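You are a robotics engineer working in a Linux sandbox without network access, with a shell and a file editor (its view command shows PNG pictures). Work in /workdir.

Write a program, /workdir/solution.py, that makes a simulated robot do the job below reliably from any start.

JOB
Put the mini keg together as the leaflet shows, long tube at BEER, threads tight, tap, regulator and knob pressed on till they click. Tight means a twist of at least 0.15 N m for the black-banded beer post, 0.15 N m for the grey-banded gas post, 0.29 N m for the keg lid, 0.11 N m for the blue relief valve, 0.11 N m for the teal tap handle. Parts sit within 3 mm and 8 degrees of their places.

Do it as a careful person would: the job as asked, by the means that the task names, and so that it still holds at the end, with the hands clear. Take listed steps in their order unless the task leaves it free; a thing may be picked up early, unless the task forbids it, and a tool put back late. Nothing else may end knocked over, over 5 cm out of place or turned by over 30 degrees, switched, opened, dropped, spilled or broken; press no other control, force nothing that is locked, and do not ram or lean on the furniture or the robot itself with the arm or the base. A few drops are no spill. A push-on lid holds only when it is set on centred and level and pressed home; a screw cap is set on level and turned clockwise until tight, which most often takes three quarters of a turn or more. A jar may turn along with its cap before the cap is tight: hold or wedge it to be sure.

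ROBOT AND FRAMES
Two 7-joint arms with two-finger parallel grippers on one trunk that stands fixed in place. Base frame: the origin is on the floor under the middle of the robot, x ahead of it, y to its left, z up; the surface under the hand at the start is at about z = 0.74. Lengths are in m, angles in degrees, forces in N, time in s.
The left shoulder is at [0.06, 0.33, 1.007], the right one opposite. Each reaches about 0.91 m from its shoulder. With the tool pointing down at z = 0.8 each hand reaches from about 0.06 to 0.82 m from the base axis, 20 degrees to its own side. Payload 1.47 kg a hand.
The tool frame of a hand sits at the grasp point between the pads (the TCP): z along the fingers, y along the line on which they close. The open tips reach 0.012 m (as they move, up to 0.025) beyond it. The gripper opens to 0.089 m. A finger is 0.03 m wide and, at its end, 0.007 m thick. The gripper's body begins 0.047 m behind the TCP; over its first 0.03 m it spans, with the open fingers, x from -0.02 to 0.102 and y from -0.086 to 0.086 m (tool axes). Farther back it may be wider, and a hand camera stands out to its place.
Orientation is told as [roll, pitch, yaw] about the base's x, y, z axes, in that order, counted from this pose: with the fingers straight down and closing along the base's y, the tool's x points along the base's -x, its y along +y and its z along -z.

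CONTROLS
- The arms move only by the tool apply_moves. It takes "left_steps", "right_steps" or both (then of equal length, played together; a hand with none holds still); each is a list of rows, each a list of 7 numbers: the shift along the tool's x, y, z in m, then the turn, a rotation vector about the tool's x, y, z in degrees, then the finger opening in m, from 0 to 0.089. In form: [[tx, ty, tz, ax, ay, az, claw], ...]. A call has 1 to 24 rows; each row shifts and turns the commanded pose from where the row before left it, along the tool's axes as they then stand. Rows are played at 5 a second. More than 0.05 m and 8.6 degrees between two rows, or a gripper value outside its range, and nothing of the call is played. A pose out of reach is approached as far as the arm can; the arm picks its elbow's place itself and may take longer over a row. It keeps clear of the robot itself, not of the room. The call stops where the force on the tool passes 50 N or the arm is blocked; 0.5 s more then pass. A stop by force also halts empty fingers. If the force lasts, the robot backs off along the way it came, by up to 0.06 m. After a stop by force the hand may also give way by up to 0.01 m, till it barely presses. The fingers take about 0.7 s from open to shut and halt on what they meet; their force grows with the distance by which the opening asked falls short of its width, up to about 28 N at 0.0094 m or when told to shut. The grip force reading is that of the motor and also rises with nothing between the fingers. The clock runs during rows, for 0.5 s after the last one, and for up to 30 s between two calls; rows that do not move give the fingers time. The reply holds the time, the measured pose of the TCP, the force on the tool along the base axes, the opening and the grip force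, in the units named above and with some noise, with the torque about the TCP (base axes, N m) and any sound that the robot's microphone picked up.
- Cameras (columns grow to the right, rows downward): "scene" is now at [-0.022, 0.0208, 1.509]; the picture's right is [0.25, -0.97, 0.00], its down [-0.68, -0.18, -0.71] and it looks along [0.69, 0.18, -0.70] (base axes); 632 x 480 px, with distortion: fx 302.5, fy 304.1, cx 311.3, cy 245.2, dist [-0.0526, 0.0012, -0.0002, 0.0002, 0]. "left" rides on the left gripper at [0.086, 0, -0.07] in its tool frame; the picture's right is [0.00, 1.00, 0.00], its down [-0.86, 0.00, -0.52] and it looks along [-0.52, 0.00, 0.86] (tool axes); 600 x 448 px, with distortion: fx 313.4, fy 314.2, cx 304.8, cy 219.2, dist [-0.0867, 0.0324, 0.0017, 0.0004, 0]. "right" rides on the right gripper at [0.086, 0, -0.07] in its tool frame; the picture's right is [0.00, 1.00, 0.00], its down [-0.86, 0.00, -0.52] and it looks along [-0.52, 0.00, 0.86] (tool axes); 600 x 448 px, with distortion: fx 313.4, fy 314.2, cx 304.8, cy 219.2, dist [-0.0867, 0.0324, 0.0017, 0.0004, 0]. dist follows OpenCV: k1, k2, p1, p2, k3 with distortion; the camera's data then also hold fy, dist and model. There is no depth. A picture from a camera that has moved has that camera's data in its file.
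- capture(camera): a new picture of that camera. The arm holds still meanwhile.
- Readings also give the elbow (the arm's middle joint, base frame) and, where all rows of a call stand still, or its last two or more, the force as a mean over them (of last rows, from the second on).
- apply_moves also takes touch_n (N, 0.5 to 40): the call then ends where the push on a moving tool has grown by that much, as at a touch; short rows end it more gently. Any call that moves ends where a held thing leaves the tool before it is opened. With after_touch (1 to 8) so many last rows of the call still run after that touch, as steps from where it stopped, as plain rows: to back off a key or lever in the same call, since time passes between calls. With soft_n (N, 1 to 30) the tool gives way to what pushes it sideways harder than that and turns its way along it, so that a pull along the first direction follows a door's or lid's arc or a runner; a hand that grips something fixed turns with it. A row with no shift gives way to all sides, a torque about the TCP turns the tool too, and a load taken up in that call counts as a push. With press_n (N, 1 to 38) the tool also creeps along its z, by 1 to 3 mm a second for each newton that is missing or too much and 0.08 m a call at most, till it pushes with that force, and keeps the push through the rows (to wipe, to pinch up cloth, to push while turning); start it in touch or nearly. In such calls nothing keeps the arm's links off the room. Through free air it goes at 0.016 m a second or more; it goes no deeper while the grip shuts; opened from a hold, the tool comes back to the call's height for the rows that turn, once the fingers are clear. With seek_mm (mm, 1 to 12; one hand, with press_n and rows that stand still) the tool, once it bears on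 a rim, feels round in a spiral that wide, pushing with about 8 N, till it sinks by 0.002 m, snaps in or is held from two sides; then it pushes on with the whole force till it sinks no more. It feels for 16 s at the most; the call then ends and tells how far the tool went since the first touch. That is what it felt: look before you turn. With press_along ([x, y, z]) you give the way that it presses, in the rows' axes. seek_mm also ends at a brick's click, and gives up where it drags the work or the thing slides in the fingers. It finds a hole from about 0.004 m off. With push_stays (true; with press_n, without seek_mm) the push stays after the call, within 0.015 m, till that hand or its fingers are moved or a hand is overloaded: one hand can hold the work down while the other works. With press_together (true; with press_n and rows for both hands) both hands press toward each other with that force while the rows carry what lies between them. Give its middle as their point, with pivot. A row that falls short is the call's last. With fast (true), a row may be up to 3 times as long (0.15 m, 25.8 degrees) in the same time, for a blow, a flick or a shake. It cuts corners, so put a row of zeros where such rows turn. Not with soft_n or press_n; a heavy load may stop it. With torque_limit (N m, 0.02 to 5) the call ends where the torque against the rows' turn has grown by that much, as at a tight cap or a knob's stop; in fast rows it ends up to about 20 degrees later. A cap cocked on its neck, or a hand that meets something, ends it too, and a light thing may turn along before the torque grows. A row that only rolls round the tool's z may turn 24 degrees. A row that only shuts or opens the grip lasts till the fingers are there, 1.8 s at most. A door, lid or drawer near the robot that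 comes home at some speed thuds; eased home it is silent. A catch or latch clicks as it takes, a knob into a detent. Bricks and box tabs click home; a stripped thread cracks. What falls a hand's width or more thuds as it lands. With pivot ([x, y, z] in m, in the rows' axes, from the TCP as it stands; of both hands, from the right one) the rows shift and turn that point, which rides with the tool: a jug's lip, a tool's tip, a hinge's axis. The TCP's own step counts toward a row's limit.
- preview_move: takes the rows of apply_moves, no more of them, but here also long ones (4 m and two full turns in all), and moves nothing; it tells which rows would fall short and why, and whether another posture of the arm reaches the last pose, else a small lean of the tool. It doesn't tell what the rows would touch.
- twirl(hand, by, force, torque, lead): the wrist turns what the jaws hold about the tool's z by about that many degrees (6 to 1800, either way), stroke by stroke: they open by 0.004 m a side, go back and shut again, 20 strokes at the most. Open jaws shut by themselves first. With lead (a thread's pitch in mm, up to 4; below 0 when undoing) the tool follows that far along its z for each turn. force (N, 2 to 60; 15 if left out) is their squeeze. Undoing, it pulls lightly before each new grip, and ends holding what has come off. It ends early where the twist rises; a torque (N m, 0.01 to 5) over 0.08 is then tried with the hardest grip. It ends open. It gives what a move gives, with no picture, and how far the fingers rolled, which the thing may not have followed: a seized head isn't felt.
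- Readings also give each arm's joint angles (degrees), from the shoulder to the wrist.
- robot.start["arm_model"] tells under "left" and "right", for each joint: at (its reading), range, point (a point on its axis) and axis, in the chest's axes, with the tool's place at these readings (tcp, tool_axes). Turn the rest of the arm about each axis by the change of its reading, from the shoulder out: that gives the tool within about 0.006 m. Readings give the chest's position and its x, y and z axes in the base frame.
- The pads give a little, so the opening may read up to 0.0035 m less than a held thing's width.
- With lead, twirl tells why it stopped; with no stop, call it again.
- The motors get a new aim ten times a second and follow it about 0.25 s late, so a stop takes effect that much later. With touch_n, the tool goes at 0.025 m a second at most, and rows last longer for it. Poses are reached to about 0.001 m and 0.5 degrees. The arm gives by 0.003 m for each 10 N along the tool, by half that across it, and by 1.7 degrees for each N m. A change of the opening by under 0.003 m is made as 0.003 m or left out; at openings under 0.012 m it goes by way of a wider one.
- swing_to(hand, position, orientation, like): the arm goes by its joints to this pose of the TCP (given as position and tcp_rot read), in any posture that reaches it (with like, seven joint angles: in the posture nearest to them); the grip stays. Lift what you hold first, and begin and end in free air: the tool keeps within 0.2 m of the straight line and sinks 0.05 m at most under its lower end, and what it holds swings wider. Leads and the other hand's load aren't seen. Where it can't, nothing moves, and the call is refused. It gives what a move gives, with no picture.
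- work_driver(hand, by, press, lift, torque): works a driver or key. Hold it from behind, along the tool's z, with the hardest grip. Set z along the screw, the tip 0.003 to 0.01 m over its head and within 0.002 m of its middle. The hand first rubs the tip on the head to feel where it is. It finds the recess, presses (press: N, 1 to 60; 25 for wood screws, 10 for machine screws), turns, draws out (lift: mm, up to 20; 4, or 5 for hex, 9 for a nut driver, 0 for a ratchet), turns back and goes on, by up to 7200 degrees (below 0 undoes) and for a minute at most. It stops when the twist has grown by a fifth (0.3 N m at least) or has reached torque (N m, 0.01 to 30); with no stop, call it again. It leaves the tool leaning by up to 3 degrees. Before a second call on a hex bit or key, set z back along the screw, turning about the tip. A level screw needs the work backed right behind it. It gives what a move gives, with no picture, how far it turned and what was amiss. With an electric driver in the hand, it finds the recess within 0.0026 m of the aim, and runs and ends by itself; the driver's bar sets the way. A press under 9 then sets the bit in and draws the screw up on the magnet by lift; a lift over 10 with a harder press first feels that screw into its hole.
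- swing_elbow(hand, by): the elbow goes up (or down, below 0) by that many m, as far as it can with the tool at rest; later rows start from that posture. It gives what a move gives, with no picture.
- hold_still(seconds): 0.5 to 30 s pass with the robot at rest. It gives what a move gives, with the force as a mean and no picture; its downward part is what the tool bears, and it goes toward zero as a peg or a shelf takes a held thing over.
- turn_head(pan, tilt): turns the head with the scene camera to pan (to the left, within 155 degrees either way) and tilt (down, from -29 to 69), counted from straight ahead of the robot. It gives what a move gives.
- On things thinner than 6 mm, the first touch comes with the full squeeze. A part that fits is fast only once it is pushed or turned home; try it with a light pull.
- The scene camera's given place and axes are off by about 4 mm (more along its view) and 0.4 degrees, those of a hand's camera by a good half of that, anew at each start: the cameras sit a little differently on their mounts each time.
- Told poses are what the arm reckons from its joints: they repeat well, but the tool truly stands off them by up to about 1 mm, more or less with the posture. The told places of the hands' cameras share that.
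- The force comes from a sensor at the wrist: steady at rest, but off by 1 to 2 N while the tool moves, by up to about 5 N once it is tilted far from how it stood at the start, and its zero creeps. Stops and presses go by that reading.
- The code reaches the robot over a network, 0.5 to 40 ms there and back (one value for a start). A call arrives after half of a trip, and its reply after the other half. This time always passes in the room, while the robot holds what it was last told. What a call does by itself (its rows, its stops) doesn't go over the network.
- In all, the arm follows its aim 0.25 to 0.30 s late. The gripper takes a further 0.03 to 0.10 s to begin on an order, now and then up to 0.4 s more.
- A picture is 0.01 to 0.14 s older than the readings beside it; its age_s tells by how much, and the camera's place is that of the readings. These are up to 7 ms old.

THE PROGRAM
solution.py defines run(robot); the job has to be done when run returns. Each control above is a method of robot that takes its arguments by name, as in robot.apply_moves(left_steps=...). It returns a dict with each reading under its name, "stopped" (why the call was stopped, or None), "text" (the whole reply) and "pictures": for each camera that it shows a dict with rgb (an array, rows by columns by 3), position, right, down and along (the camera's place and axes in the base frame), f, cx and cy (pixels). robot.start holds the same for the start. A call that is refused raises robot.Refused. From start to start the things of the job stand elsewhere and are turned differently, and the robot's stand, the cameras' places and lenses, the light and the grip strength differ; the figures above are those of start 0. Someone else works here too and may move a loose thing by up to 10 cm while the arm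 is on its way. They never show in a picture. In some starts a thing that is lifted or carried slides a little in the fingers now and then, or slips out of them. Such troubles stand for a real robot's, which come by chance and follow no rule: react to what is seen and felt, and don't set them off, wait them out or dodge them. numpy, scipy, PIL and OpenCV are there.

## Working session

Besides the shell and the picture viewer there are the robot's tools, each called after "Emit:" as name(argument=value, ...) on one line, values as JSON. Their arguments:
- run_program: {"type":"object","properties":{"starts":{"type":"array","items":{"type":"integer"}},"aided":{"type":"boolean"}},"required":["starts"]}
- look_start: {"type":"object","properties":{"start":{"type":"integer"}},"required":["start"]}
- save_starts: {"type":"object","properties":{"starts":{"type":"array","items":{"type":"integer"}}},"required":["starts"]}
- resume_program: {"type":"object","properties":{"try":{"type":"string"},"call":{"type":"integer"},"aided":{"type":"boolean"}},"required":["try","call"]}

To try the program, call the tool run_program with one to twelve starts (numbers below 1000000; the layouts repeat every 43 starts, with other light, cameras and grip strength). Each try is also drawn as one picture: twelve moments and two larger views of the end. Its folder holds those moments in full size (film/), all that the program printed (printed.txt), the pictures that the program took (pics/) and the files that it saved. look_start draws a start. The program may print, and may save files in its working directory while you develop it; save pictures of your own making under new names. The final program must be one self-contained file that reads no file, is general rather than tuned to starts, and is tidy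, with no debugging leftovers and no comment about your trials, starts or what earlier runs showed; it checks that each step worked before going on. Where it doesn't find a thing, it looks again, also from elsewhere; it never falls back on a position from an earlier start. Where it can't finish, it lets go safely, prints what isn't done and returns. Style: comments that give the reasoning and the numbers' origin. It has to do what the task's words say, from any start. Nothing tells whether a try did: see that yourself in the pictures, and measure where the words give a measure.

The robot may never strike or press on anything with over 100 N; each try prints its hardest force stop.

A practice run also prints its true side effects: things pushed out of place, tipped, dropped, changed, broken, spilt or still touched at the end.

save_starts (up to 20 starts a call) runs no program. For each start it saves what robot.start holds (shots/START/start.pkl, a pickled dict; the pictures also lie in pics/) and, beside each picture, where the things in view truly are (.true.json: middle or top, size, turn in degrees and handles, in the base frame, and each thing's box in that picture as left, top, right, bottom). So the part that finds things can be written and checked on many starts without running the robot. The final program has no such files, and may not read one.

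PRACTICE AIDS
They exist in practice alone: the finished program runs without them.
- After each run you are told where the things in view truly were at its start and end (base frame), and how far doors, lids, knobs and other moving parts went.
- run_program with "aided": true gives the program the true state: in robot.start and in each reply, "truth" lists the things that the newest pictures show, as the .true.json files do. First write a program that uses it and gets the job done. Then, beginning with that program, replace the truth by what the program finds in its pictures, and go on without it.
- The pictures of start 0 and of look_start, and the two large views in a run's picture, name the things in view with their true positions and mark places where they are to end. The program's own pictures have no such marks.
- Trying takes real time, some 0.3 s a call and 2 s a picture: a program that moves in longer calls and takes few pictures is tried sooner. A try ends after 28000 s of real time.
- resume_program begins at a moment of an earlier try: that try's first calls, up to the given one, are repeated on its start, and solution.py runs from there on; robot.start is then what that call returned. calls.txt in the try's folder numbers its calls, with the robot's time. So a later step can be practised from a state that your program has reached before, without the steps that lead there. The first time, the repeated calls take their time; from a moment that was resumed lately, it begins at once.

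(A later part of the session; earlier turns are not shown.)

Emit:
run_program(starts=[50,51,52,54,55,57,58,59], aided=true)

```text
start 50: the program ran to its end; ended at 1472 s after 760 calls; force stops 0; side effects: gb red1 was pushed out of place; mk beer head is still touched; picture: runs/038_start50/film.png
truly, at the start (base frame, m): long dip tube middle [0.608, 0.312, 0.82], turned -112.0 degrees; poppet middle [0.572, 0.223, 0.772], turned -112.0 degrees; short dip tube middle [0.746, 0.245, 0.759], turned -14.0 degrees; poppet middle [0.554, 0.178, 0.772], turned -112.0 degrees; lid gasket middle [0.408, 0.244, 0.743], turned 100.0 degrees; black-banded beer post middle [0.718, 0.168, 0.76], turned 13.0 degrees; black beer tap middle [0.602, -0.221, 0.772], turned -137.0 degrees; grey gas regulator middle [0.435, -0.338, 0.772], turned -64.0 degrees; keg lid middle [0.392, -0.045, 0.749], turned -154.0 degrees; blue relief valve middle [0.626, -0.138, 0.75], turned -86.0 degrees; teal tap handle middle [0.367, -0.119, 0.767], turned 157.0 degrees; yellow pressure knob middle [0.399, -0.216, 0.747], turned -66.0 degrees; mini keg middle [0.55, 0.0, 0.843], turned -90.0 degrees; tube stand middle [0.581, 0.245, 0.754], turned -112.0 degrees; valve rest middle [0.52, -0.27, 0.745], turned -90.0 degrees
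truly, at the end (base frame, m): poppet middle [0.51, 0.082, 0.921], turned -88.0 degrees; lid gasket middle [0.532, 0.052, 0.912], turned 160.0 degrees; black-banded beer post middle [0.514, -0.054, 0.92], turned -153.0 degrees; black beer tap middle [0.354, 0.574, 1.082], turned 75.0 degrees; grey gas regulator middle [0.435, -0.338, 0.772], turned -64.0 degrees; keg lid middle [0.364, -0.022, 0.749], turned -161.0 degrees; blue relief valve middle [0.626, -0.138, 0.75], turned -86.0 degrees; teal tap handle middle [0.367, -0.119, 0.767], turned 157.0 degrees; yellow pressure knob middle [0.399, -0.216, 0.747], turned -66.0 degrees; blue hose plug middle [0.361, 0.599, 0.748], turned 0.0 degrees; knurled bonnet middle [0.41, -0.6, 0.75], turned 90.0 degrees; blue hose plug middle [0.429, 0.599, 0.748], turned 0.0 degrees; blue gas hose middle [0.395, 0.509, 0.744]; worn washer middle [0.41, -0.5, 0.744], turned -90.0 degrees; new washer middle [0.51, -0.5, 0.756], turned -90.0 degrees; red hose plug middle [0.43, 0.437, 0.748], turned 8.0 degrees
658 gasket: the fingers met something on the way down
t664 NOT SEEN gasket
t686 LYING gasket [0.526, 0.023, 0.914] 24 MISSED
t700 BAD CONFIRM gasket
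t702 BAD CONFIRM gasket
t705 BAD CONFIRM gasket
t708 gasket: the fingers met something on the way down
t714 NOT SEEN gasket
t736 LYING gasket [0.526, 0.023, 0.914] 24 MISSED
t764 LYING gasket [0.526, 0.023, 0.914] 24 MISSED
t787 BAD CONFIRM gasket
t802 FAILED gasket dev stop
t815 DROP lid [ 0.39 -0.04  0.8 ]
t815 lid: dropped
t902 lid: it has tipped in the fingers
t958 lid: it is no longer where it was
t1177 lid: it would not go on
t1193 FAILED lid dev stop
t1196 SKIP valve
t1208 DROP tap [ 0.58 -0.18  1.01]
t1208 tap: dropped
t1233 LYING tap [0.452, -0.141, 0.75] 99 found
t1303 tap: it is no longer where it was
t1331 LYING tap [0.354, 0.575, 1.081] 68 MISSED
t1331 LYING tap [0.354, 0.576, 1.081] 68 MISSED
t1331 LYING tap [0.602, 0.132, 1.011] 46 MISSED
t1331 LYING tap [0.583, 0.343, 1.01] 46 MISSED
t1331 LYING tap [0.443, 0.343, 1.009] 46 MISSED
t1331 LYING tap [0.412, 0.103, 1.009] 46 MISSED
t1360 LYING tap [0.354, 0.575, 1.081] 68 MISSED
t1360 LYING tap [0.354, 0.576, 1.081] 68 MISSED
t1360 LYING tap [0.602, 0.132, 1.011] 46 MISSED
t1360 LYING tap [0.583, 0.343, 1.01] 46 MISSED
t1360 LYING tap [0.443, 0.343, 1.009] 46 MISSED
t1360 LYING tap [0.412, 0.103, 1.009] 46 MISSED
t1360 LYING tap [0.672, 0.023, 1.01] 46 MISSED
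t1360 LYING tap [0.652, 0.253, 1.011] 46 MISSED
t1360 LYING tap [0.482, 0.462, 1.01] 46 MISSED
t1360 LYING tap [0.322, 0.203, 1.009] 46 MISSED
t1360 LYING tap [0.354, 0.574, 1.082] 68 MISSED
t1360 LYING tap [0.354, 0.575, 1.082] 68 MISSED
t1376 tap: it was not found
t1413 LYING tap [0.354, 0.575, 1.082] 68 MISSED
t1413 LYING tap [0.603, 0.133, 1.01] 46 MISSED
t1413 LYING tap [0.583, 0.343, 1.009] 46 MISSED
t1413 LYING tap [0.443, 0.342, 1.01] 46 MISSED
t1413 LYING tap [0.412, 0.102, 1.009] 46 MISSED
t1441 LYING tap [0.354, 0.575, 1.082] 68 MISSED
t1441 LYING tap [0.603, 0.133, 1.01] 46 MISSED
t1441 LYING tap [0.583, 0.343, 1.009] 46 MISSED
t1441 LYING tap [0.443, 0.342, 1.01] 46 MISSED
t1441 LYING tap [0.412, 0.102, 1.009] 46 MISSED
t1441 LYING tap [0.673, 0.023, 1.009] 47 MISSED
t1441 LYING tap [0.652, 0.253, 1.009] 47 MISSED
t1441 LYING tap [0.481, 0.463, 1.009] 47 MISSED
t1441 LYING tap [0.323, 0.203, 1.009] 47 MISSED
t1441 LYING tap [0.354, 0.574, 1.082] 68 MISSED
t1456 tap: it was not found
t1466 FAILED tap dev stop
t1469 SKIP regulator
t1469 SKIP handle
t1469 SKIP knob
real 1832 cpu 305

start 51: the program ran to its end; ended at 1254 s after 714 calls; force stops 0; side effects: none; picture: runs/038_start51/film.png
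truly, at the start (base frame, m): long dip tube middle [0.68, 0.285, 0.82], turned -114.0 degrees; poppet middle [0.641, 0.198, 0.772], turned -114.0 degrees; short dip tube middle [0.75, 0.286, 0.759], turned -159.0 degrees; poppet middle [0.621, 0.154, 0.772], turned -114.0 degrees; lid gasket middle [0.717, 0.391, 0.743], turned 166.0 degrees; black-banded beer post middle [0.745, -0.084, 0.76], turned -144.0 degrees; black beer tap middle [0.703, -0.214, 0.772], turned 81.0 degrees; grey-banded gas post middle [0.539, 0.263, 0.76], turned -13.0 degrees; grey gas regulator middle [0.764, -0.312, 0.772], turned -28.0 degrees; keg lid middle [0.487, -0.19, 0.749], turned 175.0 degrees; blue relief valve middle [0.467, 0.017, 0.75], turned 26.0 degrees; teal tap handle middle [0.414, -0.159, 0.767], turned 111.0 degrees; yellow pressure knob middle [0.486, -0.256, 0.747], turned -32.0 degrees; mini keg middle [0.6, 0.0, 0.843], turned -90.0 degrees; valve rest middle [0.57, -0.27, 0.745], turned -90.0 degrees; worn washer middle [0.46, -0.5, 0.744], turned -90.0 degrees
truly, at the end (base frame, m): long dip tube middle [0.6, -0.067, 0.844], turned -103.0 degrees; poppet middle [0.6, -0.067, 0.921], turned -115.0 degrees; lid gasket middle [0.555, -0.025, 0.903], turned -90.0 degrees; black beer tap middle [0.703, -0.214, 0.772], turned 81.0 degrees; grey-banded gas post middle [0.601, 0.068, 0.92], turned 67.0 degrees; grey gas regulator middle [0.596, 0.068, 0.958], turned -89.0 degrees; keg lid middle [0.6, 0.0, 0.915], turned -169.0 degrees; blue relief valve middle [0.6, 0.0, 0.929], turned -162.0 degrees; teal tap handle middle [0.414, -0.159, 0.767], turned 111.0 degrees; yellow pressure knob middle [0.601, 0.068, 0.986], turned -143.0 degrees; blue hose plug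 middle [0.411, 0.599, 0.748], turned 0.0 degrees; knurled bonnet middle [0.46, -0.6, 0.75], turned 90.0 degrees; blue gas hose middle [0.445, 0.509, 0.744]; blue hose plug middle [0.479, 0.599, 0.748], turned 0.0 degrees; worn washer middle [0.46, -0.5, 0.744], turned -90.0 degrees; red hose plug middle [0.526, 0.599, 0.748], turned 0.0 degrees
t193 DROP gas post [0.56 0.19 1.01]
t193 gas post: dropped
t298 OK gas post 117s
t313 DROP beer post [ 0.71 -0.1   1.01]
t313 beer post: dropped
t338 LYING beer post [0.871, -0.047, 0.752] 97 MISSED
t363 LYING beer post [0.871, -0.047, 0.752] 97 MISSED
t381 beer post: it is no longer where it was
t406 LYING beer post [0.871, -0.047, 0.752] 97 MISSED
t433 LYING beer post [0.871, -0.047, 0.752] 97 MISSED
t455 beer post: it is no longer where it was
t481 LYING beer post [0.871, -0.047, 0.752] 97 MISSED
t509 LYING beer post [0.871, -0.047, 0.752] 97 MISSED
t525 beer post: it is no longer where it was
t529 FAILED beer post dev stop
t545 gasket: the gasket slipped out
t574 LYING gasket [0.549, 0.134, 0.743] 180 MISSED
t597 DROP gasket off [-0.039 -0.019]
t597 gasket: dropped
t625 LYING gasket [0.563, -0.015, 0.912] 161 MISSED
t638 BAD CONFIRM gasket
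t640 gasket: the fingers met something on the way down
t678 LYING gasket [0.563, -0.015, 0.912] 161 MISSED
t691 BAD CONFIRM gasket
t694 BAD CONFIRM gasket
t696 gasket: the fingers met something on the way down
t702 FAILED gasket dev stop
t722 DROP lid [ 0.49 -0.19  1.  ]
t722 lid: dropped
t903 OK lid 197s
t918 DROP valve [ 0.62 -0.    1.  ]
t918 valve: dropped
t944 LYING valve [0.615, -0.081, 0.91] 90 MISSED
t968 LYING valve [0.615, -0.081, 0.91] 90 MISSED
t1096 OK valve 193s
t1096 SKIP tap
t1113 DROP regulator [ 0.74 -0.31  1.03]
t1113 regulator: dropped
t1172 OK regulator 76s
t1172 SKIP handle
t1186 DROP knob [ 0.53 -0.11  1.08]
t1186 knob: dropped
t1249 OK knob 77s
real 1445 cpu 191

start 52: the program ran to its end; ended at 1566 s after 822 calls; force stops 0; side effects: none; picture: runs/038_start52/film.png
truly, at the start (base frame, m): long dip tube middle [0.726, 0.241, 0.82], turned -87.0 degrees; poppet middle [0.731, 0.145, 0.772], turned -87.0 degrees; short dip tube middle [0.696, 0.124, 0.759], turned 158.0 degrees; poppet middle [0.733, 0.097, 0.772], turned -87.0 degrees; lid gasket middle [0.604, 0.139, 0.743], turned 144.0 degrees; black-banded beer post middle [0.53, 0.067, 0.76], turned -15.0 degrees; black beer tap middle [0.686, -0.255, 0.772], turned -85.0 degrees; grey-banded gas post middle [0.515, -0.075, 0.76], turned -161.0 degrees; grey gas regulator middle [0.772, -0.374, 0.772], turned 5.0 degrees; keg lid middle [0.573, -0.285, 0.749], turned 93.0 degrees; blue relief valve middle [0.777, 0.03, 0.75], turned -13.0 degrees; teal tap handle middle [0.507, -0.402, 0.767], turned -61.0 degrees; yellow pressure knob middle [0.564, -0.412, 0.747], turned 88.0 degrees; blue hose plug middle [0.461, 0.499, 0.748], turned 0.0 degrees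; blue hose plug middle [0.529, 0.499, 0.748], turned 0.0 degrees; blue gas hose middle [0.495, 0.409, 0.744]
truly, at the end (base frame, m): poppet middle [0.657, -0.044, 0.921], turned -94.0 degrees; lid gasket middle [0.594, -0.117, 0.903], turned 25.0 degrees; black-banded beer post middle [0.642, -0.179, 0.92], turned 22.0 degrees; black beer tap middle [0.5, 0.278, 0.75], turned -65.0 degrees; grey-banded gas post middle [0.202, -0.096, 0.058], turned -117.0 degrees; grey gas regulator middle [0.772, -0.374, 0.772], turned 5.0 degrees; keg lid middle [0.649, -0.112, 0.915], turned 138.0 degrees; blue relief valve middle [0.782, 0.07, 0.75], turned -26.0 degrees; teal tap handle middle [0.507, -0.402, 0.767], turned -61.0 degrees; yellow pressure knob middle [0.564, -0.412, 0.747], turned 88.0 degrees; blue hose plug middle [0.461, 0.499, 0.748], turned 0.0 degrees; worn washer middle [0.51, -0.6, 0.744], turned -90.0 degrees; knurled bonnet middle [0.51, -0.7, 0.75], turned 90.0 degrees; blue hose plug middle [0.529, 0.499, 0.748], turned 0.0 degrees; blue gas hose middle [0.495, 0.409, 0.744]; red hose plug middle [0.576, 0.499, 0.748], turned 0.0 degrees
t186 DROP gas post [ 0.51 -0.08  0.96]
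t186 gas post: dropped
t211 LYING gas post [0.202, -0.096, 0.058] 96 MISSED
t240 LYING gas post [0.202, -0.096, 0.058] 96 MISSED
t262 gas post: it is no longer where it was
t286 LYING gas post [0.202, -0.096, 0.058] 96 MISSED
t313 LYING gas post [0.202, -0.096, 0.058] 96 MISSED
t340 gas post: it is no longer where it was
t365 LYING gas post [0.202, -0.096, 0.058] 96 MISSED
t392 LYING gas post [0.202, -0.096, 0.058] 96 MISSED
t417 gas post: it is no longer where it was
t420 FAILED gas post dev stop
t440 DROP beer post [0.53 0.07 0.97]
t440 beer post: dropped
t558 OK beer post 135s
t576 DROP gasket off [-0.01  -0.012]
t576 gasket: dropped
t598 NOT HOME gasket [-11.9  -9.6  -2. ] 24
t615 NOT HOME gasket [-12.1 -10.6  -2. ] 24
t633 NOT HOME gasket [-12.1 -10.5  -2. ] 24
t650 NOT HOME gasket [-12.1 -10.5  -2. ] 24
t667 NOT HOME gasket [-11.9 -10.7  -2. ] 24
t684 NOT HOME gasket [-12.1 -10.5  -2. ] 24
t702 NOT HOME gasket [-12.2 -10.6  -2. ] 24
t719 NOT HOME gasket [-12.1 -10.6  -2. ] 24
t736 NOT HOME gasket [-12.1 -10.8  -2. ] 24
t736 FAILED gasket too many tries
t751 DROP lid [ 0.57 -0.28  1.  ]
t751 lid: dropped
t881 lid: the arm fell short
t1111 OK lid 371s
t1126 DROP valve [0.75 0.01 1.01]
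t1126 valve: dropped
t1152 LYING valve [0.782, 0.07, 0.75] 180 MISSED
t1165 no plan valve [0.132 0.181 0.761]
t1165 valve: no hand gets at it
t1191 LYING valve [0.782, 0.07, 0.75] 180 MISSED
t1204 no plan valve [0.133 0.181 0.761]
t1204 valve: no hand gets at it
t1232 LYING valve [0.782, 0.07, 0.75] 180 MISSED
t1245 no plan valve [0.133 0.181 0.761]
t1245 valve: no hand gets at it
t1251 FAILED valve dev stop
t1268 DROP tap [ 0.7  -0.25  1.01]
t1268 tap: dropped
t1298 LYING tap [0.787, -0.286, 0.75] 99 found
t1370 tap: it is no longer where it was
t1400 LYING tap [0.554, 0.054, 0.75] 99 found
t1468 tap: it is no longer where it was
t1494 LYING tap [0.529, 0.264, 0.75] 99 found
t1554 tap: it is no longer where it was
t1560 FAILED tap dev stop
t1563 SKIP regulator
t1563 SKIP handle
t1563 SKIP knob
real 2064 cpu 242

start 54: the program ran to its end; ended at 1510 s after 929 calls; force stops 0; side effects: mk valve on the floor; picture: runs/038_start54/film.png
truly, at the start (base frame, m): long dip tube middle [0.733, 0.426, 0.82], turned -92.0 degrees; poppet middle [0.73, 0.33, 0.772], turned -92.0 degrees; short dip tube middle [0.691, 0.23, 0.759], turned -124.0 degrees; lid gasket middle [0.473, 0.409, 0.743], turned -120.0 degrees; black-banded beer post middle [0.582, 0.335, 0.76], turned -144.0 degrees; black beer tap middle [0.722, -0.079, 0.772], turned 71.0 degrees; grey-banded gas post middle [0.548, 0.255, 0.76], turned -123.0 degrees; grey gas regulator middle [0.791, -0.17, 0.772], turned 1.0 degrees; keg lid middle [0.872, -0.21, 0.749], turned -14.0 degrees; blue relief valve middle [0.445, 0.046, 0.75], turned 141.0 degrees; teal tap handle middle [0.472, -0.132, 0.767], turned -146.0 degrees; yellow pressure knob middle [0.473, -0.255, 0.747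], turned 136.0 degrees; blue hose plug middle [0.461, 0.699, 0.748], turned 0.0 degrees; blue gas hose middle [0.495, 0.609, 0.744]; blue hose plug middle [0.529, 0.699, 0.748], turned 0.0 degrees
truly, at the end (base frame, m): lid gasket middle [0.647, 0.175, 0.908], turned -155.0 degrees; black-banded beer post middle [0.65, 0.032, 0.92], turned -108.0 degrees; black beer tap middle [0.495, 0.221, 0.75], turned 148.0 degrees; grey-banded gas post middle [0.65, 0.168, 0.92], turned -109.0 degrees; grey gas regulator middle [0.646, 0.168, 0.958], turned -91.0 degrees; keg lid middle [0.65, 0.1, 0.915], turned -144.0 degrees; blue relief valve middle [0.186, -0.137, 0.011], turned -31.0 degrees; teal tap handle middle [0.472, -0.132, 0.767], turned -146.0 degrees; yellow pressure knob middle [0.65, 0.168, 0.986], turned 73.0 degrees; blue gas hose middle [0.495, 0.609, 0.744]; blue hose plug middle [0.461, 0.699, 0.748], turned 0.0 degrees; knurled bonnet middle [0.51, -0.5, 0.75], turned 90.0 degrees; blue hose plug middle [0.529, 0.699, 0.748], turned 0.0 degrees; worn washer middle [0.51, -0.4, 0.744], turned -90.0 degrees; red hose plug middle [0.576, 0.699, 0.748], turned -1.0 degrees; red gas hose middle [0.607, 0.607, 0.744]
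t76 long tube: the long tube slipped out
t225 DROP gas post [0.57 0.23 1.01]
t225 gas post: dropped
t322 OK gas post 109s
t334 DROP beer post [0.58 0.33 0.97]
t334 beer post: dropped
t448 OK beer post 126s
t466 DROP gasket off [-0.021  0.045]
t466 gasket: dropped
t493 LYING gasket [0.631, 0.148, 0.923] 48 MISSED
t504 gasket: it is no longer where it was
t535 LYING gasket [0.631, 0.148, 0.923] 48 MISSED
t546 BAD CONFIRM gasket
t550 gasket: the fingers shut to 0 mm
t577 LYING gasket [0.631, 0.148, 0.923] 48 MISSED
t588 gasket: it is no longer where it was
t594 FAILED gasket dev stop
t614 DROP lid [ 0.77 -0.09  1.  ]
t614 lid: dropped
t639 LYING lid [0.767, -0.091, 0.749] 180 MISSED
t716 lid: the lid slipped out
t854 OK lid 256s
t865 DROP valve [0.44 0.05 0.99]
t865 valve: dropped
t890 LYING valve [0.186, -0.137, 0.011] 90 MISSED
t916 LYING valve [0.186, -0.137, 0.011] 90 MISSED
t928 valve: it was not found
t957 LYING valve [0.186, -0.137, 0.011] 90 MISSED
t982 LYING valve [0.186, -0.137, 0.011] 90 MISSED
t994 valve: it was not found
t1023 LYING valve [0.186, -0.137, 0.011] 90 MISSED
t1049 LYING valve [0.186, -0.137, 0.011] 90 MISSED
t1062 valve: it was not found
t1068 FAILED valve dev stop
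t1086 DROP tap [ 0.63 -0.09  1.02]
t1086 tap: dropped
t1113 LYING tap [0.505, -0.138, 0.75] 99 found
t1178 tap: it is no longer where it was
t1203 LYING tap [0.483, 0.42, 0.75] 99 found
t1243 tap: it is no longer where it was
t1271 LYING tap [0.469, 0.245, 0.75] 99 found
t1306 tap: it is no longer where it was
t1311 FAILED tap dev stop
t1330 DROP regulator [ 0.59 -0.09  0.85]
t1330 regulator: dropped
t1369 regulator: the regulator slipped out
t1406 BAD CONFIRM regulator
t1436 OK regulator 122s
t1436 SKIP handle
t1449 DROP knob [ 0.47 -0.25  0.92]
t1449 knob: dropped
t1505 OK knob 68s
real 1703 cpu 219

start 55: the program ran to its end; ended at 1552 s after 883 calls; force stops 0; side effects: none; picture: runs/038_start55/film.png
truly, at the start (base frame, m): long dip tube middle [0.561, 0.327, 0.82], turned -57.0 degrees; poppet middle [0.612, 0.246, 0.772], turned -57.0 degrees; short dip tube middle [0.692, 0.088, 0.759], turned -67.0 degrees; poppet middle [0.638, 0.206, 0.772], turned -57.0 degrees; lid gasket middle [0.381, 0.193, 0.743], turned 115.0 degrees; black-banded beer post middle [0.371, 0.01, 0.76], turned 3.0 degrees; black beer tap middle [0.723, -0.23, 0.772], turned 117.0 degrees; grey-banded gas post middle [0.411, 0.066, 0.76], turned 129.0 degrees; grey gas regulator middle [0.704, -0.343, 0.772], turned 65.0 degrees; keg lid middle [0.38, -0.106, 0.749], turned -93.0 degrees; blue relief valve middle [0.591, -0.216, 0.75], turned -135.0 degrees; teal tap handle middle [0.464, -0.255, 0.767], turned 51.0 degrees; yellow pressure knob middle [0.512, -0.189, 0.747], turned -176.0 degrees; valve rest middle [0.52, -0.27, 0.745], turned -90.0 degrees; mini keg middle [0.55, 0.0, 0.843], turned -90.0 degrees; tube stand middle [0.599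, 0.267, 0.754], turned -57.0 degrees
truly, at the end (base frame, m): lid gasket middle [0.547, 0.068, 0.907], turned 37.0 degrees; black-banded beer post middle [0.551, -0.068, 0.92], turned 67.0 degrees; black beer tap middle [0.449, -0.161, 0.75], turned -123.0 degrees; grey-banded gas post middle [0.551, 0.068, 0.92], turned -48.0 degrees; grey gas regulator middle [0.546, 0.068, 0.958], turned -89.0 degrees; keg lid middle [0.551, 0.0, 0.915], turned -100.0 degrees; blue relief valve middle [0.551, 0.0, 0.929], turned -76.0 degrees; teal tap handle middle [0.464, -0.255, 0.767], turned 51.0 degrees; yellow pressure knob middle [0.551, 0.068, 0.986], turned -175.0 degrees; blue hose plug middle [0.361, 0.599, 0.748], turned 0.0 degrees; knurled bonnet middle [0.41, -0.6, 0.75], turned 90.0 degrees; blue hose plug middle [0.429, 0.599, 0.748], turned 0.0 degrees; blue gas hose middle [0.395, 0.509, 0.744]; worn washer middle [0.41, -0.5, 0.744], turned -90.0 degrees; red hose plug middle [0.494, 0.599, 0.748], turned 7.0 degrees; red hose plug middle [0.512, 0.604, 0.748], turned 3.0 degrees
t216 DROP gas post [0.41 0.06 1.  ]
t216 gas post: dropped
t241 LYING gas post [0.414, 0.109, 0.752] 90 found
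t346 OK gas post 143s
t362 DROP beer post [ 0.52 -0.07  1.01]
t362 beer post: dropped
t386 MISSED beer post [-0.052 -0.056  0.9  ]
t411 MISSED beer post [-0.052 -0.056  0.9  ]
t522 OK beer post 177s
t539 DROP gasket off [-0.001  0.039]
t539 gasket: dropped
t567 LYING gasket [0.549, 0.042, 0.932] 28 MISSED
t577 BAD CONFIRM gasket
t579 gasket: the fingers met something on the way down
t606 LYING gasket [0.549, 0.042, 0.932] 28 MISSED
t617 BAD CONFIRM gasket
t620 gasket: the fingers met something on the way down
t648 LYING gasket [0.549, 0.042, 0.932] 28 MISSED
t676 LYING gasket [0.549, 0.042, 0.932] 28 MISSED
t696 BAD CONFIRM gasket
t707 gasket: the gasket slipped out
t712 FAILED gasket dev stop
t727 DROP lid [ 0.38 -0.1   0.91]
t727 lid: dropped
t752 LYING lid [0.419, -0.044, 0.749] 180 MISSED
t941 OK lid 225s
t957 DROP valve [ 0.57 -0.14  1.01]
t957 valve: dropped
t981 LYING valve [0.583, -0.134, 0.751] 90 MISSED
t994 BAD CONFIRM valve
t1129 OK valve 188s
t1145 DROP tap [ 0.71 -0.24  0.94]
t1145 tap: dropped
t1173 LYING tap [0.772, -0.243, 0.75] 99 found
t1244 tap: it is no longer where it was
t1271 LYING tap [0.441, -0.19, 0.75] 99 found
t1311 tap: it is no longer where it was
t1341 LYING tap [0.38, 0.032, 0.75] 99 found
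t1382 tap: it is no longer where it was
t1387 FAILED tap dev stop
t1402 DROP regulator [ 0.7  -0.34  0.99]
t1402 regulator: dropped
t1481 OK regulator 91s
t1481 SKIP handle
t1491 DROP knob [ 0.51 -0.19  0.8 ]
t1491 knob: dropped
t1547 OK knob 66s
real 1722 cpu 200

start 57: the program ran to its end; ended at 1825 s after 905 calls; force stops 0; side effects: mk beer head on the floor; mk valve on the floor; picture: runs/038_start57/film.png
truly, at the start (base frame, m): long dip tube middle [0.587, 0.328, 0.82], turned -83.0 degrees; poppet middle [0.598, 0.232, 0.772], turned -83.0 degrees; short dip tube middle [0.692, 0.116, 0.759], turned -83.0 degrees; poppet middle [0.604, 0.185, 0.772], turned -83.0 degrees; lid gasket middle [0.341, 0.116, 0.743], turned -62.0 degrees; black-banded beer post middle [0.717, 0.289, 0.76], turned -95.0 degrees; black beer tap middle [0.637, -0.17, 0.772], turned 125.0 degrees; grey-banded gas post middle [0.479, 0.225, 0.76], turned -138.0 degrees; grey gas regulator middle [0.671, -0.253, 0.772], turned -4.0 degrees; keg lid middle [0.588, -0.285, 0.749], turned -3.0 degrees; blue relief valve middle [0.401, -0.086, 0.75], turned 3.0 degrees; teal tap handle middle [0.521, -0.216, 0.767], turned -141.0 degrees; yellow pressure knob middle [0.411, -0.217, 0.747], turned 26.0 degrees; mini keg middle [0.55, 0.0, 0.843], turned -90.0 degrees; valve rest middle [0.52, -0.27, 0.745], turned -90.0 degrees; tube stand middle [0.596, 0.256, 0.754], turned -83.0 degrees
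truly, at the end (base frame, m): lid gasket middle [0.502, 0.023, 0.915], turned -106.0 degrees; black-banded beer post middle [0.549, -0.068, 0.92], turned -108.0 degrees; black beer tap middle [-0.014, -1.068, 0.01], turned 121.0 degrees; grey-banded gas post middle [0.55, 0.068, 0.92], turned -110.0 degrees; grey gas regulator middle [0.545, 0.068, 0.958], turned -83.0 degrees; keg lid middle [0.55, 0.0, 0.915], turned 53.0 degrees; teal tap handle middle [0.521, -0.216, 0.767], turned -141.0 degrees; yellow pressure knob middle [0.55, 0.068, 0.986], turned -43.0 degrees; blue hose plug middle [0.361, 0.599, 0.748], turned 0.0 degrees; knurled bonnet middle [0.41, -0.6, 0.75], turned 90.0 degrees; blue hose plug middle [0.429, 0.599, 0.748], turned 0.0 degrees; blue gas hose middle [0.395, 0.509, 0.744]; worn washer middle [0.41, -0.5, 0.744], turned -90.0 degrees; red hose plug middle [0.476, 0.599, 0.748], turned 0.0 degrees; new washer middle [0.51, -0.5, 0.756], turned -90.0 degrees; washer block middle [0.51, -0.5, 0.749], turned -90.0 degrees
t184 DROP gas post [0.55 0.05 1.01]
t184 gas post: dropped
t188 NOT SEEN gas post
t209 MISSED gas post [0.009 0.044 0.9  ]
t247 MISSED gas post [0.009 0.044 0.9  ]
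t291 gas post: the gas post slipped out
t296 NOT SEEN gas post
t318 MISSED gas post [0.017 0.047 0.9  ]
t357 MISSED gas post [0.017 0.047 0.9  ]
t453 OK gas post 283s
t466 DROP beer post [0.72 0.29 1.01]
t466 beer post: dropped
t585 OK beer post 132s
t607 DROP gasket off [-0.024  0.028]
t607 gasket: dropped
t634 LYING gasket [0.524, 0.032, 0.912] 19 MISSED
t656 BAD CONFIRM gasket
t659 gasket: the fingers met something on the way down
t686 LYING gasket [0.524, 0.032, 0.912] 19 MISSED
t712 BAD CONFIRM gasket
t715 BAD CONFIRM gasket
t718 gasket: the fingers met something on the way down
t746 LYING gasket [0.524, 0.032, 0.912] 19 MISSED
t786 LYING gasket [0.524, 0.032, 0.912] 19 MISSED
t824 BAD CONFIRM gasket
t855 FAILED gasket dev stop
t867 DROP lid [ 0.59 -0.28  0.8 ]
t867 lid: dropped
t1003 OK lid 146s
t1021 DROP valve [ 0.46 -0.04  0.99]
t1021 valve: dropped
t1046 LYING valve [-0.631, -0.695, 0.011] 90 MISSED
t1084 LYING valve [-0.631, -0.695, 0.011] 90 MISSED
t1116 valve: it was not found
t1147 LYING valve [-0.631, -0.695, 0.011] 90 MISSED
t1185 LYING valve [-0.631, -0.695, 0.011] 90 MISSED
t1217 valve: it was not found
t1246 LYING valve [-0.631, -0.695, 0.011] 90 MISSED
t1282 LYING valve [-0.631, -0.695, 0.011] 90 MISSED
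t1314 valve: it was not found
t1320 FAILED valve dev stop
t1339 DROP tap [ 0.62 -0.18  0.94]
t1339 tap: dropped
t1365 LYING tap [0.689, -0.182, 0.75] 99 found
t1439 tap: it is no longer where it was
t1466 LYING tap [0.39, 0.07, 0.75] 98 found
t1517 tap: the arm was stopped on its way
t1544 LYING tap [-0.014, -1.068, 0.01] 99 MISSED
t1578 LYING tap [-0.014, -1.068, 0.01] 99 MISSED
t1606 tap: it was not found
t1614 FAILED tap dev stop
t1632 DROP regulator [ 0.59 -0.26  1.  ]
t1632 regulator: dropped
t1658 LYING regulator [0.65, -0.256, 0.754] 93 found
t1750 OK regulator 133s
t1750 SKIP handle
t1766 DROP knob [ 0.41 -0.22  0.98]
t1766 knob: dropped
t1821 OK knob 70s
real 2333 cpu 672

start 58: the program ran to its end; ended at 1647 s after 918 calls; force stops 0; side effects: mk lid was dropped, not set down; mk gas head was dropped, not set down; mk beer head was dropped, not set down; picture: runs/038_start58/film.png
truly, at the start (base frame, m): long dip tube middle [0.608, 0.373, 0.82], turned -89.0 degrees; poppet middle [0.609, 0.277, 0.772], turned -89.0 degrees; poppet middle [0.61, 0.229, 0.772], turned -89.0 degrees; lid gasket middle [0.396, 0.005, 0.743], turned -10.0 degrees; black-banded beer post middle [0.605, -0.09, 0.76], turned 0.0 degrees; black beer tap middle [0.543, -0.104, 0.772], turned -173.0 degrees; grey-banded gas post middle [0.532, 0.357, 0.76], turned -22.0 degrees; grey gas regulator middle [0.58, -0.247, 0.772], turned -90.0 degrees; keg lid middle [0.409, -0.3, 0.749], turned 149.0 degrees; blue relief valve middle [0.404, -0.093, 0.75], turned 113.0 degrees; teal tap handle middle [0.624, -0.344, 0.767], turned 22.0 degrees; yellow pressure knob middle [0.398, -0.204, 0.747], turned 81.0 degrees; valve rest middle [0.52, -0.22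, 0.745], turned -90.0 degrees; mini keg middle [0.55, 0.05, 0.843], turned -90.0 degrees; worn washer middle [0.41, -0.45, 0.744], turned -90.0 degrees; new washer middle [0.51, -0.45, 0.756], turned -90.0 degrees
truly, at the end (base frame, m): poppet middle [0.559, -0.017, 0.921], turned -99.0 degrees; lid gasket middle [0.525, 0.043, 0.913], turned -137.0 degrees; black-banded beer post middle [0.559, -0.017, 0.92], turned -85.0 degrees; black beer tap middle [0.533, -0.079, 0.764], turned -147.0 degrees; grey-banded gas post middle [0.543, 0.118, 0.92], turned 80.0 degrees; grey gas regulator middle [0.538, 0.118, 0.958], turned -84.0 degrees; keg lid middle [0.505, -0.088, 0.749], turned -169.0 degrees; blue relief valve middle [0.405, -0.093, 0.75], turned 113.0 degrees; teal tap handle middle [0.624, -0.344, 0.767], turned 22.0 degrees; yellow pressure knob middle [0.543, 0.118, 0.986], turned 57.0 degrees; knurled bonnet middle [0.41, -0.55, 0.75], turned 90.0 degrees; blue hose plug middle [0.361, 0.649, 0.748], turned 0.0 degrees; blue gas hose middle [0.395, 0.559, 0.744]; blue hose plug middle [0.429, 0.649, 0.748], turned 0.0 degrees; red hose plug middle [0.476, 0.649, 0.748], turned 1.0 degrees; worn washer middle [0.41, -0.45, 0.744], turned -90.0 degrees
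t188 DROP gas post [0.53 0.36 0.97]
t188 gas post: dropped
t293 OK gas post 117s
t310 DROP beer post [ 0.57 -0.05  1.  ]
t310 beer post: dropped
t333 LYING beer post [0.626, -0.23, 0.752] 90 found
t468 OK beer post 175s
t484 DROP gasket off [-0.01  -0.023]
t484 gasket: dropped
t490 NOT SEEN gasket
t512 LYING gasket [0.542, 0.028, 0.913] 22 MISSED
t524 BAD CONFIRM gasket
t526 gasket: the fingers met something on the way down
t532 NOT SEEN gasket
t553 LYING gasket [0.542, 0.028, 0.913] 22 MISSED
t565 BAD CONFIRM gasket
t568 BAD CONFIRM gasket
t570 gasket: the fingers met something on the way down
t576 NOT SEEN gasket
t596 LYING gasket [0.542, 0.028, 0.913] 22 MISSED
t623 LYING gasket [0.542, 0.028, 0.913] 22 MISSED
t642 BAD CONFIRM gasket
t649 gasket: the gasket slipped out
t654 NOT SEEN gasket
t654 FAILED gasket dev stop
t673 DROP lid [ 0.5  -0.1   0.99]
t673 lid: dropped
t756 lid: the arm fell short
t888 lid: the arm fell short
t924 no plan lid [-0.039 -0.141  0.74 ]
t965 no plan lid [-0.046 -0.138  0.74 ]
t987 lid: the fingers met something on the way down
t991 FAILED lid dev stop
t994 SKIP valve
t1005 DROP tap [ 0.54 -0.11  1.02]
t1005 tap: dropped
t1033 LYING tap [0.532, -0.079, 0.765] 45 MISSED
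t1060 LYING tap [0.532, -0.079, 0.765] 45 MISSED
t1078 tap: it was not found
t1110 LYING tap [0.532, -0.079, 0.765] 45 MISSED
t1138 LYING tap [0.532, -0.079, 0.765] 45 MISSED
t1155 tap: it was not found
t1189 LYING tap [0.532, -0.079, 0.765] 45 MISSED
t1218 LYING tap [0.532, -0.079, 0.765] 45 MISSED
t1235 tap: it was not found
t1246 FAILED tap dev stop
t1263 DROP regulator [ 0.58 -0.22  1.07]
t1263 regulator: dropped
t1290 LYING regulator [0.594, -0.305, 0.754] 93 found
t1383 OK regulator 133s
t1383 SKIP handle
t1398 DROP knob [ 0.4  -0.2   0.91]
t1398 knob: dropped
t1427 LYING knob [0.404, -0.213, 0.754] 118 MISSED
t1434 BAD CONFIRM knob
t1501 knob: it is no longer where it was
t1531 LYING knob [0.382, -0.228, 0.753] 89 found
t1584 LYING knob [0.38, -0.15, 0.753] 89 found
t1643 OK knob 260s
real 1891 cpu 309

start 59: the program ran to its end; ended at 1883 s after 1079 calls; force stops 0; side effects: none; picture: runs/038_start59/film.png
truly, at the start (base frame, m): long dip tube middle [0.637, 0.359, 0.82], turned -98.0 degrees; poppet middle [0.624, 0.264, 0.772], turned -98.0 degrees; short dip tube middle [0.668, 0.294, 0.759], turned -53.0 degrees; poppet middle [0.618, 0.216, 0.772], turned -98.0 degrees; lid gasket middle [0.397, 0.281, 0.743], turned -41.0 degrees; black-banded beer post middle [0.407, 0.008, 0.76], turned -155.0 degrees; black beer tap middle [0.518, -0.106, 0.772], turned 2.0 degrees; grey gas regulator middle [0.632, -0.186, 0.772], turned 68.0 degrees; keg lid middle [0.465, -0.328, 0.749], turned 40.0 degrees; blue relief valve middle [0.723, -0.126, 0.75], turned -96.0 degrees; teal tap handle middle [0.614, -0.245, 0.767], turned -180.0 degrees; yellow pressure knob middle [0.434, -0.192, 0.747], turned -99.0 degrees; mini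 keg middle [0.55, 0.05, 0.843], turned -90.0 degrees; valve rest middle [0.52, -0.22, 0.745], turned -90.0 degrees; tube stand middle [0.627, 0.288, 0.754], turned -98.0 degrees; new washer middle [0.51, -0.45, 0.756], turned -90.0 degrees
truly, at the end (base frame, m): poppet middle [0.559, -0.014, 0.921], turned -111.0 degrees; lid gasket middle [0.36, -0.03, 0.743], turned -9.0 degrees; black-banded beer post middle [0.559, -0.014, 0.92], turned -128.0 degrees; black beer tap middle [0.599, -0.208, 0.768], turned 48.0 degrees; grey-banded gas post middle [0.55, 0.122, 0.92], turned -20.0 degrees; grey gas regulator middle [0.546, 0.122, 0.958], turned -92.0 degrees; keg lid middle [0.555, 0.054, 0.915], turned 158.0 degrees; blue relief valve middle [0.375, 0.033, 0.753], turned 76.0 degrees; teal tap handle middle [0.607, -0.253, 0.767], turned -173.0 degrees; knurled bonnet middle [0.41, -0.55, 0.75], turned 90.0 degrees; blue hose plug middle [0.361, 0.649, 0.748], turned 0.0 degrees; blue gas hose middle [0.395, 0.559, 0.744]; blue hose plug middle [0.429, 0.649, 0.748], turned 0.0 degrees; red hose plug middle [0.476, 0.649, 0.748], turned 1.0 degrees; worn washer middle [0.41, -0.45, 0.744], turned -90.0 degrees; red gas hose middle [0.513, 0.562, 0.744]
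t108 long tube: the long tube slipped out
t213 DROP gas post [0.63 0.27 1.01]
t213 gas post: dropped
t327 OK gas post 127s
t339 DROP beer post [0.41 0.01 1.  ]
t339 beer post: dropped
t364 LYING beer post [0.481, -0.066, 0.752] 90 found
t472 OK beer post 145s
t487 DROP gasket off [0.029 0.011]
t487 gasket: dropped
t514 LYING gasket [0.582, 0.066, 0.912] 19 MISSED
t526 BAD CONFIRM gasket
t529 gasket: the fingers met something on the way down
t556 LYING gasket [0.582, 0.066, 0.912] 19 MISSED
t566 gasket: it is no longer where it was
t593 LYING gasket [0.582, 0.066, 0.912] 19 MISSED
t619 LYING gasket [0.582, 0.066, 0.912] 19 MISSED
t656 FAILED gasket dev stop
t673 DROP lid [ 0.49 -0.21  0.99]
t673 lid: dropped
t699 LYING lid [0.488, -0.206, 0.755] 12 MISSED
t758 lid: it is no longer where it was
t783 LYING lid [0.383, 0.253, 0.749] 180 MISSED
t925 OK lid 267s
t941 DROP valve [ 0.72 -0.13  1.  ]
t941 valve: dropped
t967 LYING valve [0.683, -0.196, 0.75] 37 MISSED
t1011 valve: it has tipped in the fingers
t1047 LYING valve [0.682, -0.195, 0.75] 38 MISSED
t1270 valve: it would not go on
t1306 LYING valve [0.698, -0.211, 0.753] 129 MISSED
t1319 BAD CONFIRM valve
t1359 valve: it could not be fetched
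t1364 FAILED valve dev stop
t1372 BAD CONFIRM tap
t1380 BAD CONFIRM tap
t1387 BAD CONFIRM tap
t1395 BAD CONFIRM tap
t1399 tap: it could not be fetched
t1483 DROP tap [ 0.52 -0.09  1.02]
t1483 tap: dropped
t1510 LYING tap [0.599, -0.21, 0.768] 98 MISSED
t1526 tap: it is no longer where it was
t1551 LYING tap [0.599, -0.21, 0.768] 98 MISSED
t1577 LYING tap [0.599, -0.21, 0.768] 98 MISSED
t1591 tap: it was not found
t1602 FAILED tap dev stop
t1617 DROP regulator [ 0.63 -0.18  0.82]
t1617 regulator: dropped
t1643 LYING regulator [0.579, -0.178, 0.758] 92 found
t1708 OK regulator 102s
t1708 SKIP handle
t1723 DROP knob [ 0.43 -0.19  1.03]
t1723 knob: dropped
t1761 knob: the knob slipped out
t1789 MISSED knob [0.28  0.049 0.74 ]
t1811 MISSED knob [0.28  0.049 0.74 ]
t1814 knob: it was not found
t1844 MISSED knob [0.28  0.049 0.74 ]
t1867 MISSED knob [0.28  0.049 0.74 ]
t1870 knob: it was not found
t1876 FAILED knob dev stop
real 2072 cpu 269
```

```bash
cd /workdir && awk '/LYING tap/{c++} c==1' runs/038_start55/log.txt | cut -c1-200 | grep -v '^stock' | head -50
```

```text
!! LYING tap [0.772, -0.243, 0.75] 99 found
== plan tap right cost 11.3 tilt -133 width 32 pick [  0.7344  -0.2371   0.7714 145.2888 -35.    ] place [  0.3803  -0.1539   0.7714 270.     -35.    ]
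#687 t1182.1 l fly n12 fast=1.0 0.3403 0.5803 1.1003 h30.3 t-0.2 F-0.6,0.2,0.6  g0.0/22 q3=-15 q7=-6 
#688 t1186.1 r fly n17 fast=1.0 0.7346 -0.2367 0.8491 h145.2 t-35.1 F1.0,0.2,0.2  g45.2/0 q3=-2 q7=-95 
#689   pic 153 approach tap
      confirm lying [1.1 0.2 1. ] heading -33 lean 98 20.0 99
#690 t1190.4 r descend n18 touch_=5.0 0.7360 -0.2366 0.7711 h147.1 t-35.1 F1.2,0.1,0.4  g45.2/0 q3=-6 q7=-88 
#691 t1191.3 r grasp n1  0.7360 -0.2367 0.7712 h147.1 t-35.1 F1.1,0.1,0.5  g31.6/28 q3=-6 q7=-88 
#692 t1192.3 r rise n2  0.7357 -0.2371 0.8062 h147.1 t-35.0 F0.6,0.1,-0.5  g31.6/28 q3=-4 q7=-92 
#693 t1198.0 r fly n24  0.5225 -0.1877 0.9713 h4.8 t-34.9 F1.5,0.6,-0.4  g31.6/28 q3=-9 q7=7 
#694 t1202.6 r fly n20  0.3802 -0.1547 0.8009 h-89.9 t-34.9 F0.9,0.4,-0.6  g31.6/28 q3=-12 q7=48 
#695 t1204.5 r lower n7 touch_=6.0 0.3801 -0.1542 0.7768 h-90.0 t-34.9 F1.1,0.4,-0.7  g31.6/28 q3=-12 q7=41 
#696 t1206.2 r lower n10 touch_=2.5 0.3807 -0.1540 0.7713 h-90.0 t-35.0 F1.3,0.3,0.3  g31.6/28 q3=-11 q7=40 row 6: 
#697 t1207.1 r release n1  0.3807 -0.1540 0.7713 h-90.0 t-35.0 F1.1,0.4,0.0  g41.5/0 q3=-11 q7=40 
#698 t1208.5 r rise n4  0.3794 -0.1543 0.8494 h-90.1 t-34.9 F1.3,0.3,0.2  g41.5/0 q3=-11 q7=61 
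== plan tap right cost 9.3 tilt 63 width 32 pick [  0.3806  -0.1232   0.7714  90.038  -35.    ] place [  0.3779  -0.1021   0.7655 -82.      63.    ]
#699 t1215.0 r fly n19 fast=1.0 0.3808 -0.1236 0.8495 h89.8 t-34.7 F0.7,0.5,0.2  g45.5/0 q3=7 q7=-29 
#700   pic 154 approach tap
      confirm lying [0.3 0.8 1. ] heading 89 lean 98 143.0 98
#701 t1219.4 r descend n18 touch_=5.0 0.3821 -0.1230 0.7715 h89.1 t-34.9 F1.0,0.3,0.3  g45.5/0 q3=3 q7=-24 
#702 t1220.9 r grasp n1  0.3821 -0.1231 0.7715 h89.1 t-34.9 F1.0,0.3,0.3  g31.3/28 q3=3 q7=-24 
#703 t1221.8 r rise n2  0.3819 -0.1229 0.8060 h89.0 t-34.9 F0.7,0.3,-0.5  g31.3/27 q3=3 q7=-26 
#704 t1227.4 r fly n24  0.3789 -0.1059 0.9257 h-47.7 t43.3 F1.1,0.4,-0.7  g31.3/28 q3=48 q7=126 
#705 t1230.3 r fly n12  0.3777 -0.1021 0.7956 h-82.0 t62.9 F0.8,0.3,-0.4  g31.3/28 q3=38 q7=170 
#706 t1232.2 r lower n7 touch_=6.0 0.3779 -0.1022 0.7710 h-82.0 t63.0 F0.8,0.3,-0.6  g31.3/28 q3=36 q7=172 
#707 t1233.8 r lower n10 touch_=2.5 0.3777 -0.1023 0.7659 h-82.1 t63.0 F1.1,0.3,0.8  g31.3/28 q3=36 q7=172 row 5: 
#708 t1234.7 r release n1  0.3776 -0.1023 0.7658 h-82.0 t63.0 F1.1,0.4,0.3  g41.2/0 q3=36 q7=172 
#709 t1236.1 r rise n4  0.3773 -0.1019 0.8444 h-81.9 t62.9 F0.7,0.5,0.5  g41.2/0 q3=38 q7=166 
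== plan tap right cost 1.6 tilt 5 width 27 pick [   0.3799   -0.1197    0.784  -179.9597    5.    ] place [   0.551    -0.0676    0.972  -359.8892    5.    ]
#710 t1242.7 r fly n24 fast=1.0 0.3802 -0.1196 0.9201 h-179.8 t5.0 F0.6,0.5,0.0  g41.2/0 q3=-3 q7=-150 
#711 t1244.0 r fly n4 fast=1.0 0.3794 -0.1195 0.8451 h-179.9 t5.1 F1.0,0.4,0.2  g41.2/0 q3=-2 q7=-150 
#712   pic 155 approach tap
!! tap: it is no longer where it was
#713 t1245.1 r let_go n1  0.3794 -0.1196 0.8451 h-179.9 t5.1 F0.9,0.4,0.2  g53.1/0 q3=-2 q7=-150 
#714 t1246.2 r rise n3  0.3800 -0.1198 0.8850 h-179.9 t5.0 F0.8,0.4,0.2  g53.1/0 q3=-2 q7=-150 
#715 t1250.2 r fly n17 fast=1.0 0.4896 0.0011 1.0342 h-0.0 t20.1 F0.9,0.4,0.0  g0.0/23 q3=18 q7=51 
#716   pic 156 view_keg tap
      keg [ 0.5507  0.0004 -0.0092] err [-0.3  0.4] yaw -90.0
      CHECK tap None 0.97
#717 t1253.9 r fly n7 fast=1.0 0.6255 -0.1297 1.0219 h0.0 t21.9 F1.2,0.4,0.5  g0.0/23 q3=9 q7=29 
#718   pic 157 sweep tap
#719 t1255.7 r fly n6 fast=1.0 0.6059 -0.3400 1.0229 h0.0 t22.0 F1.0,0.1,0.0  g0.0/22 q3=-2 q7=-1 
#720   pic 158 sweep tap
#721 t1257.3 r fly n5 fast=1.0 0.4652 -0.3388 1.0226 h-0.1 t22.0 F0.8,0.5,0.0  g0.0/22 q3=-1 q7=-1 
#722   pic 159 sweep tap
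#723 t1259.2 r fly n6 fast=1.0 0.4360 -0.0987 1.0240 h-0.1 t21.9 F1.2,0.5,-0.1  g0.0/22 q3=28 q7=34 
#724   pic 160 sweep tap
#725 t1262.4 r fly n13 fast=1.0 0.3397 -0.5810 1.0989 h-30.1 t-0.0 F0.9,0.4,0.0  g0.0/22 q3=-23 q7=-4 
#726 t1265.6 l fly n13 fast=1.0 0.6271 0.1308 1.0228 h0.2 t22.1 F0.0,0.3,0.6  g0.0/23 q3=21 q7=31 
#727   pic 161 sweep tap
```

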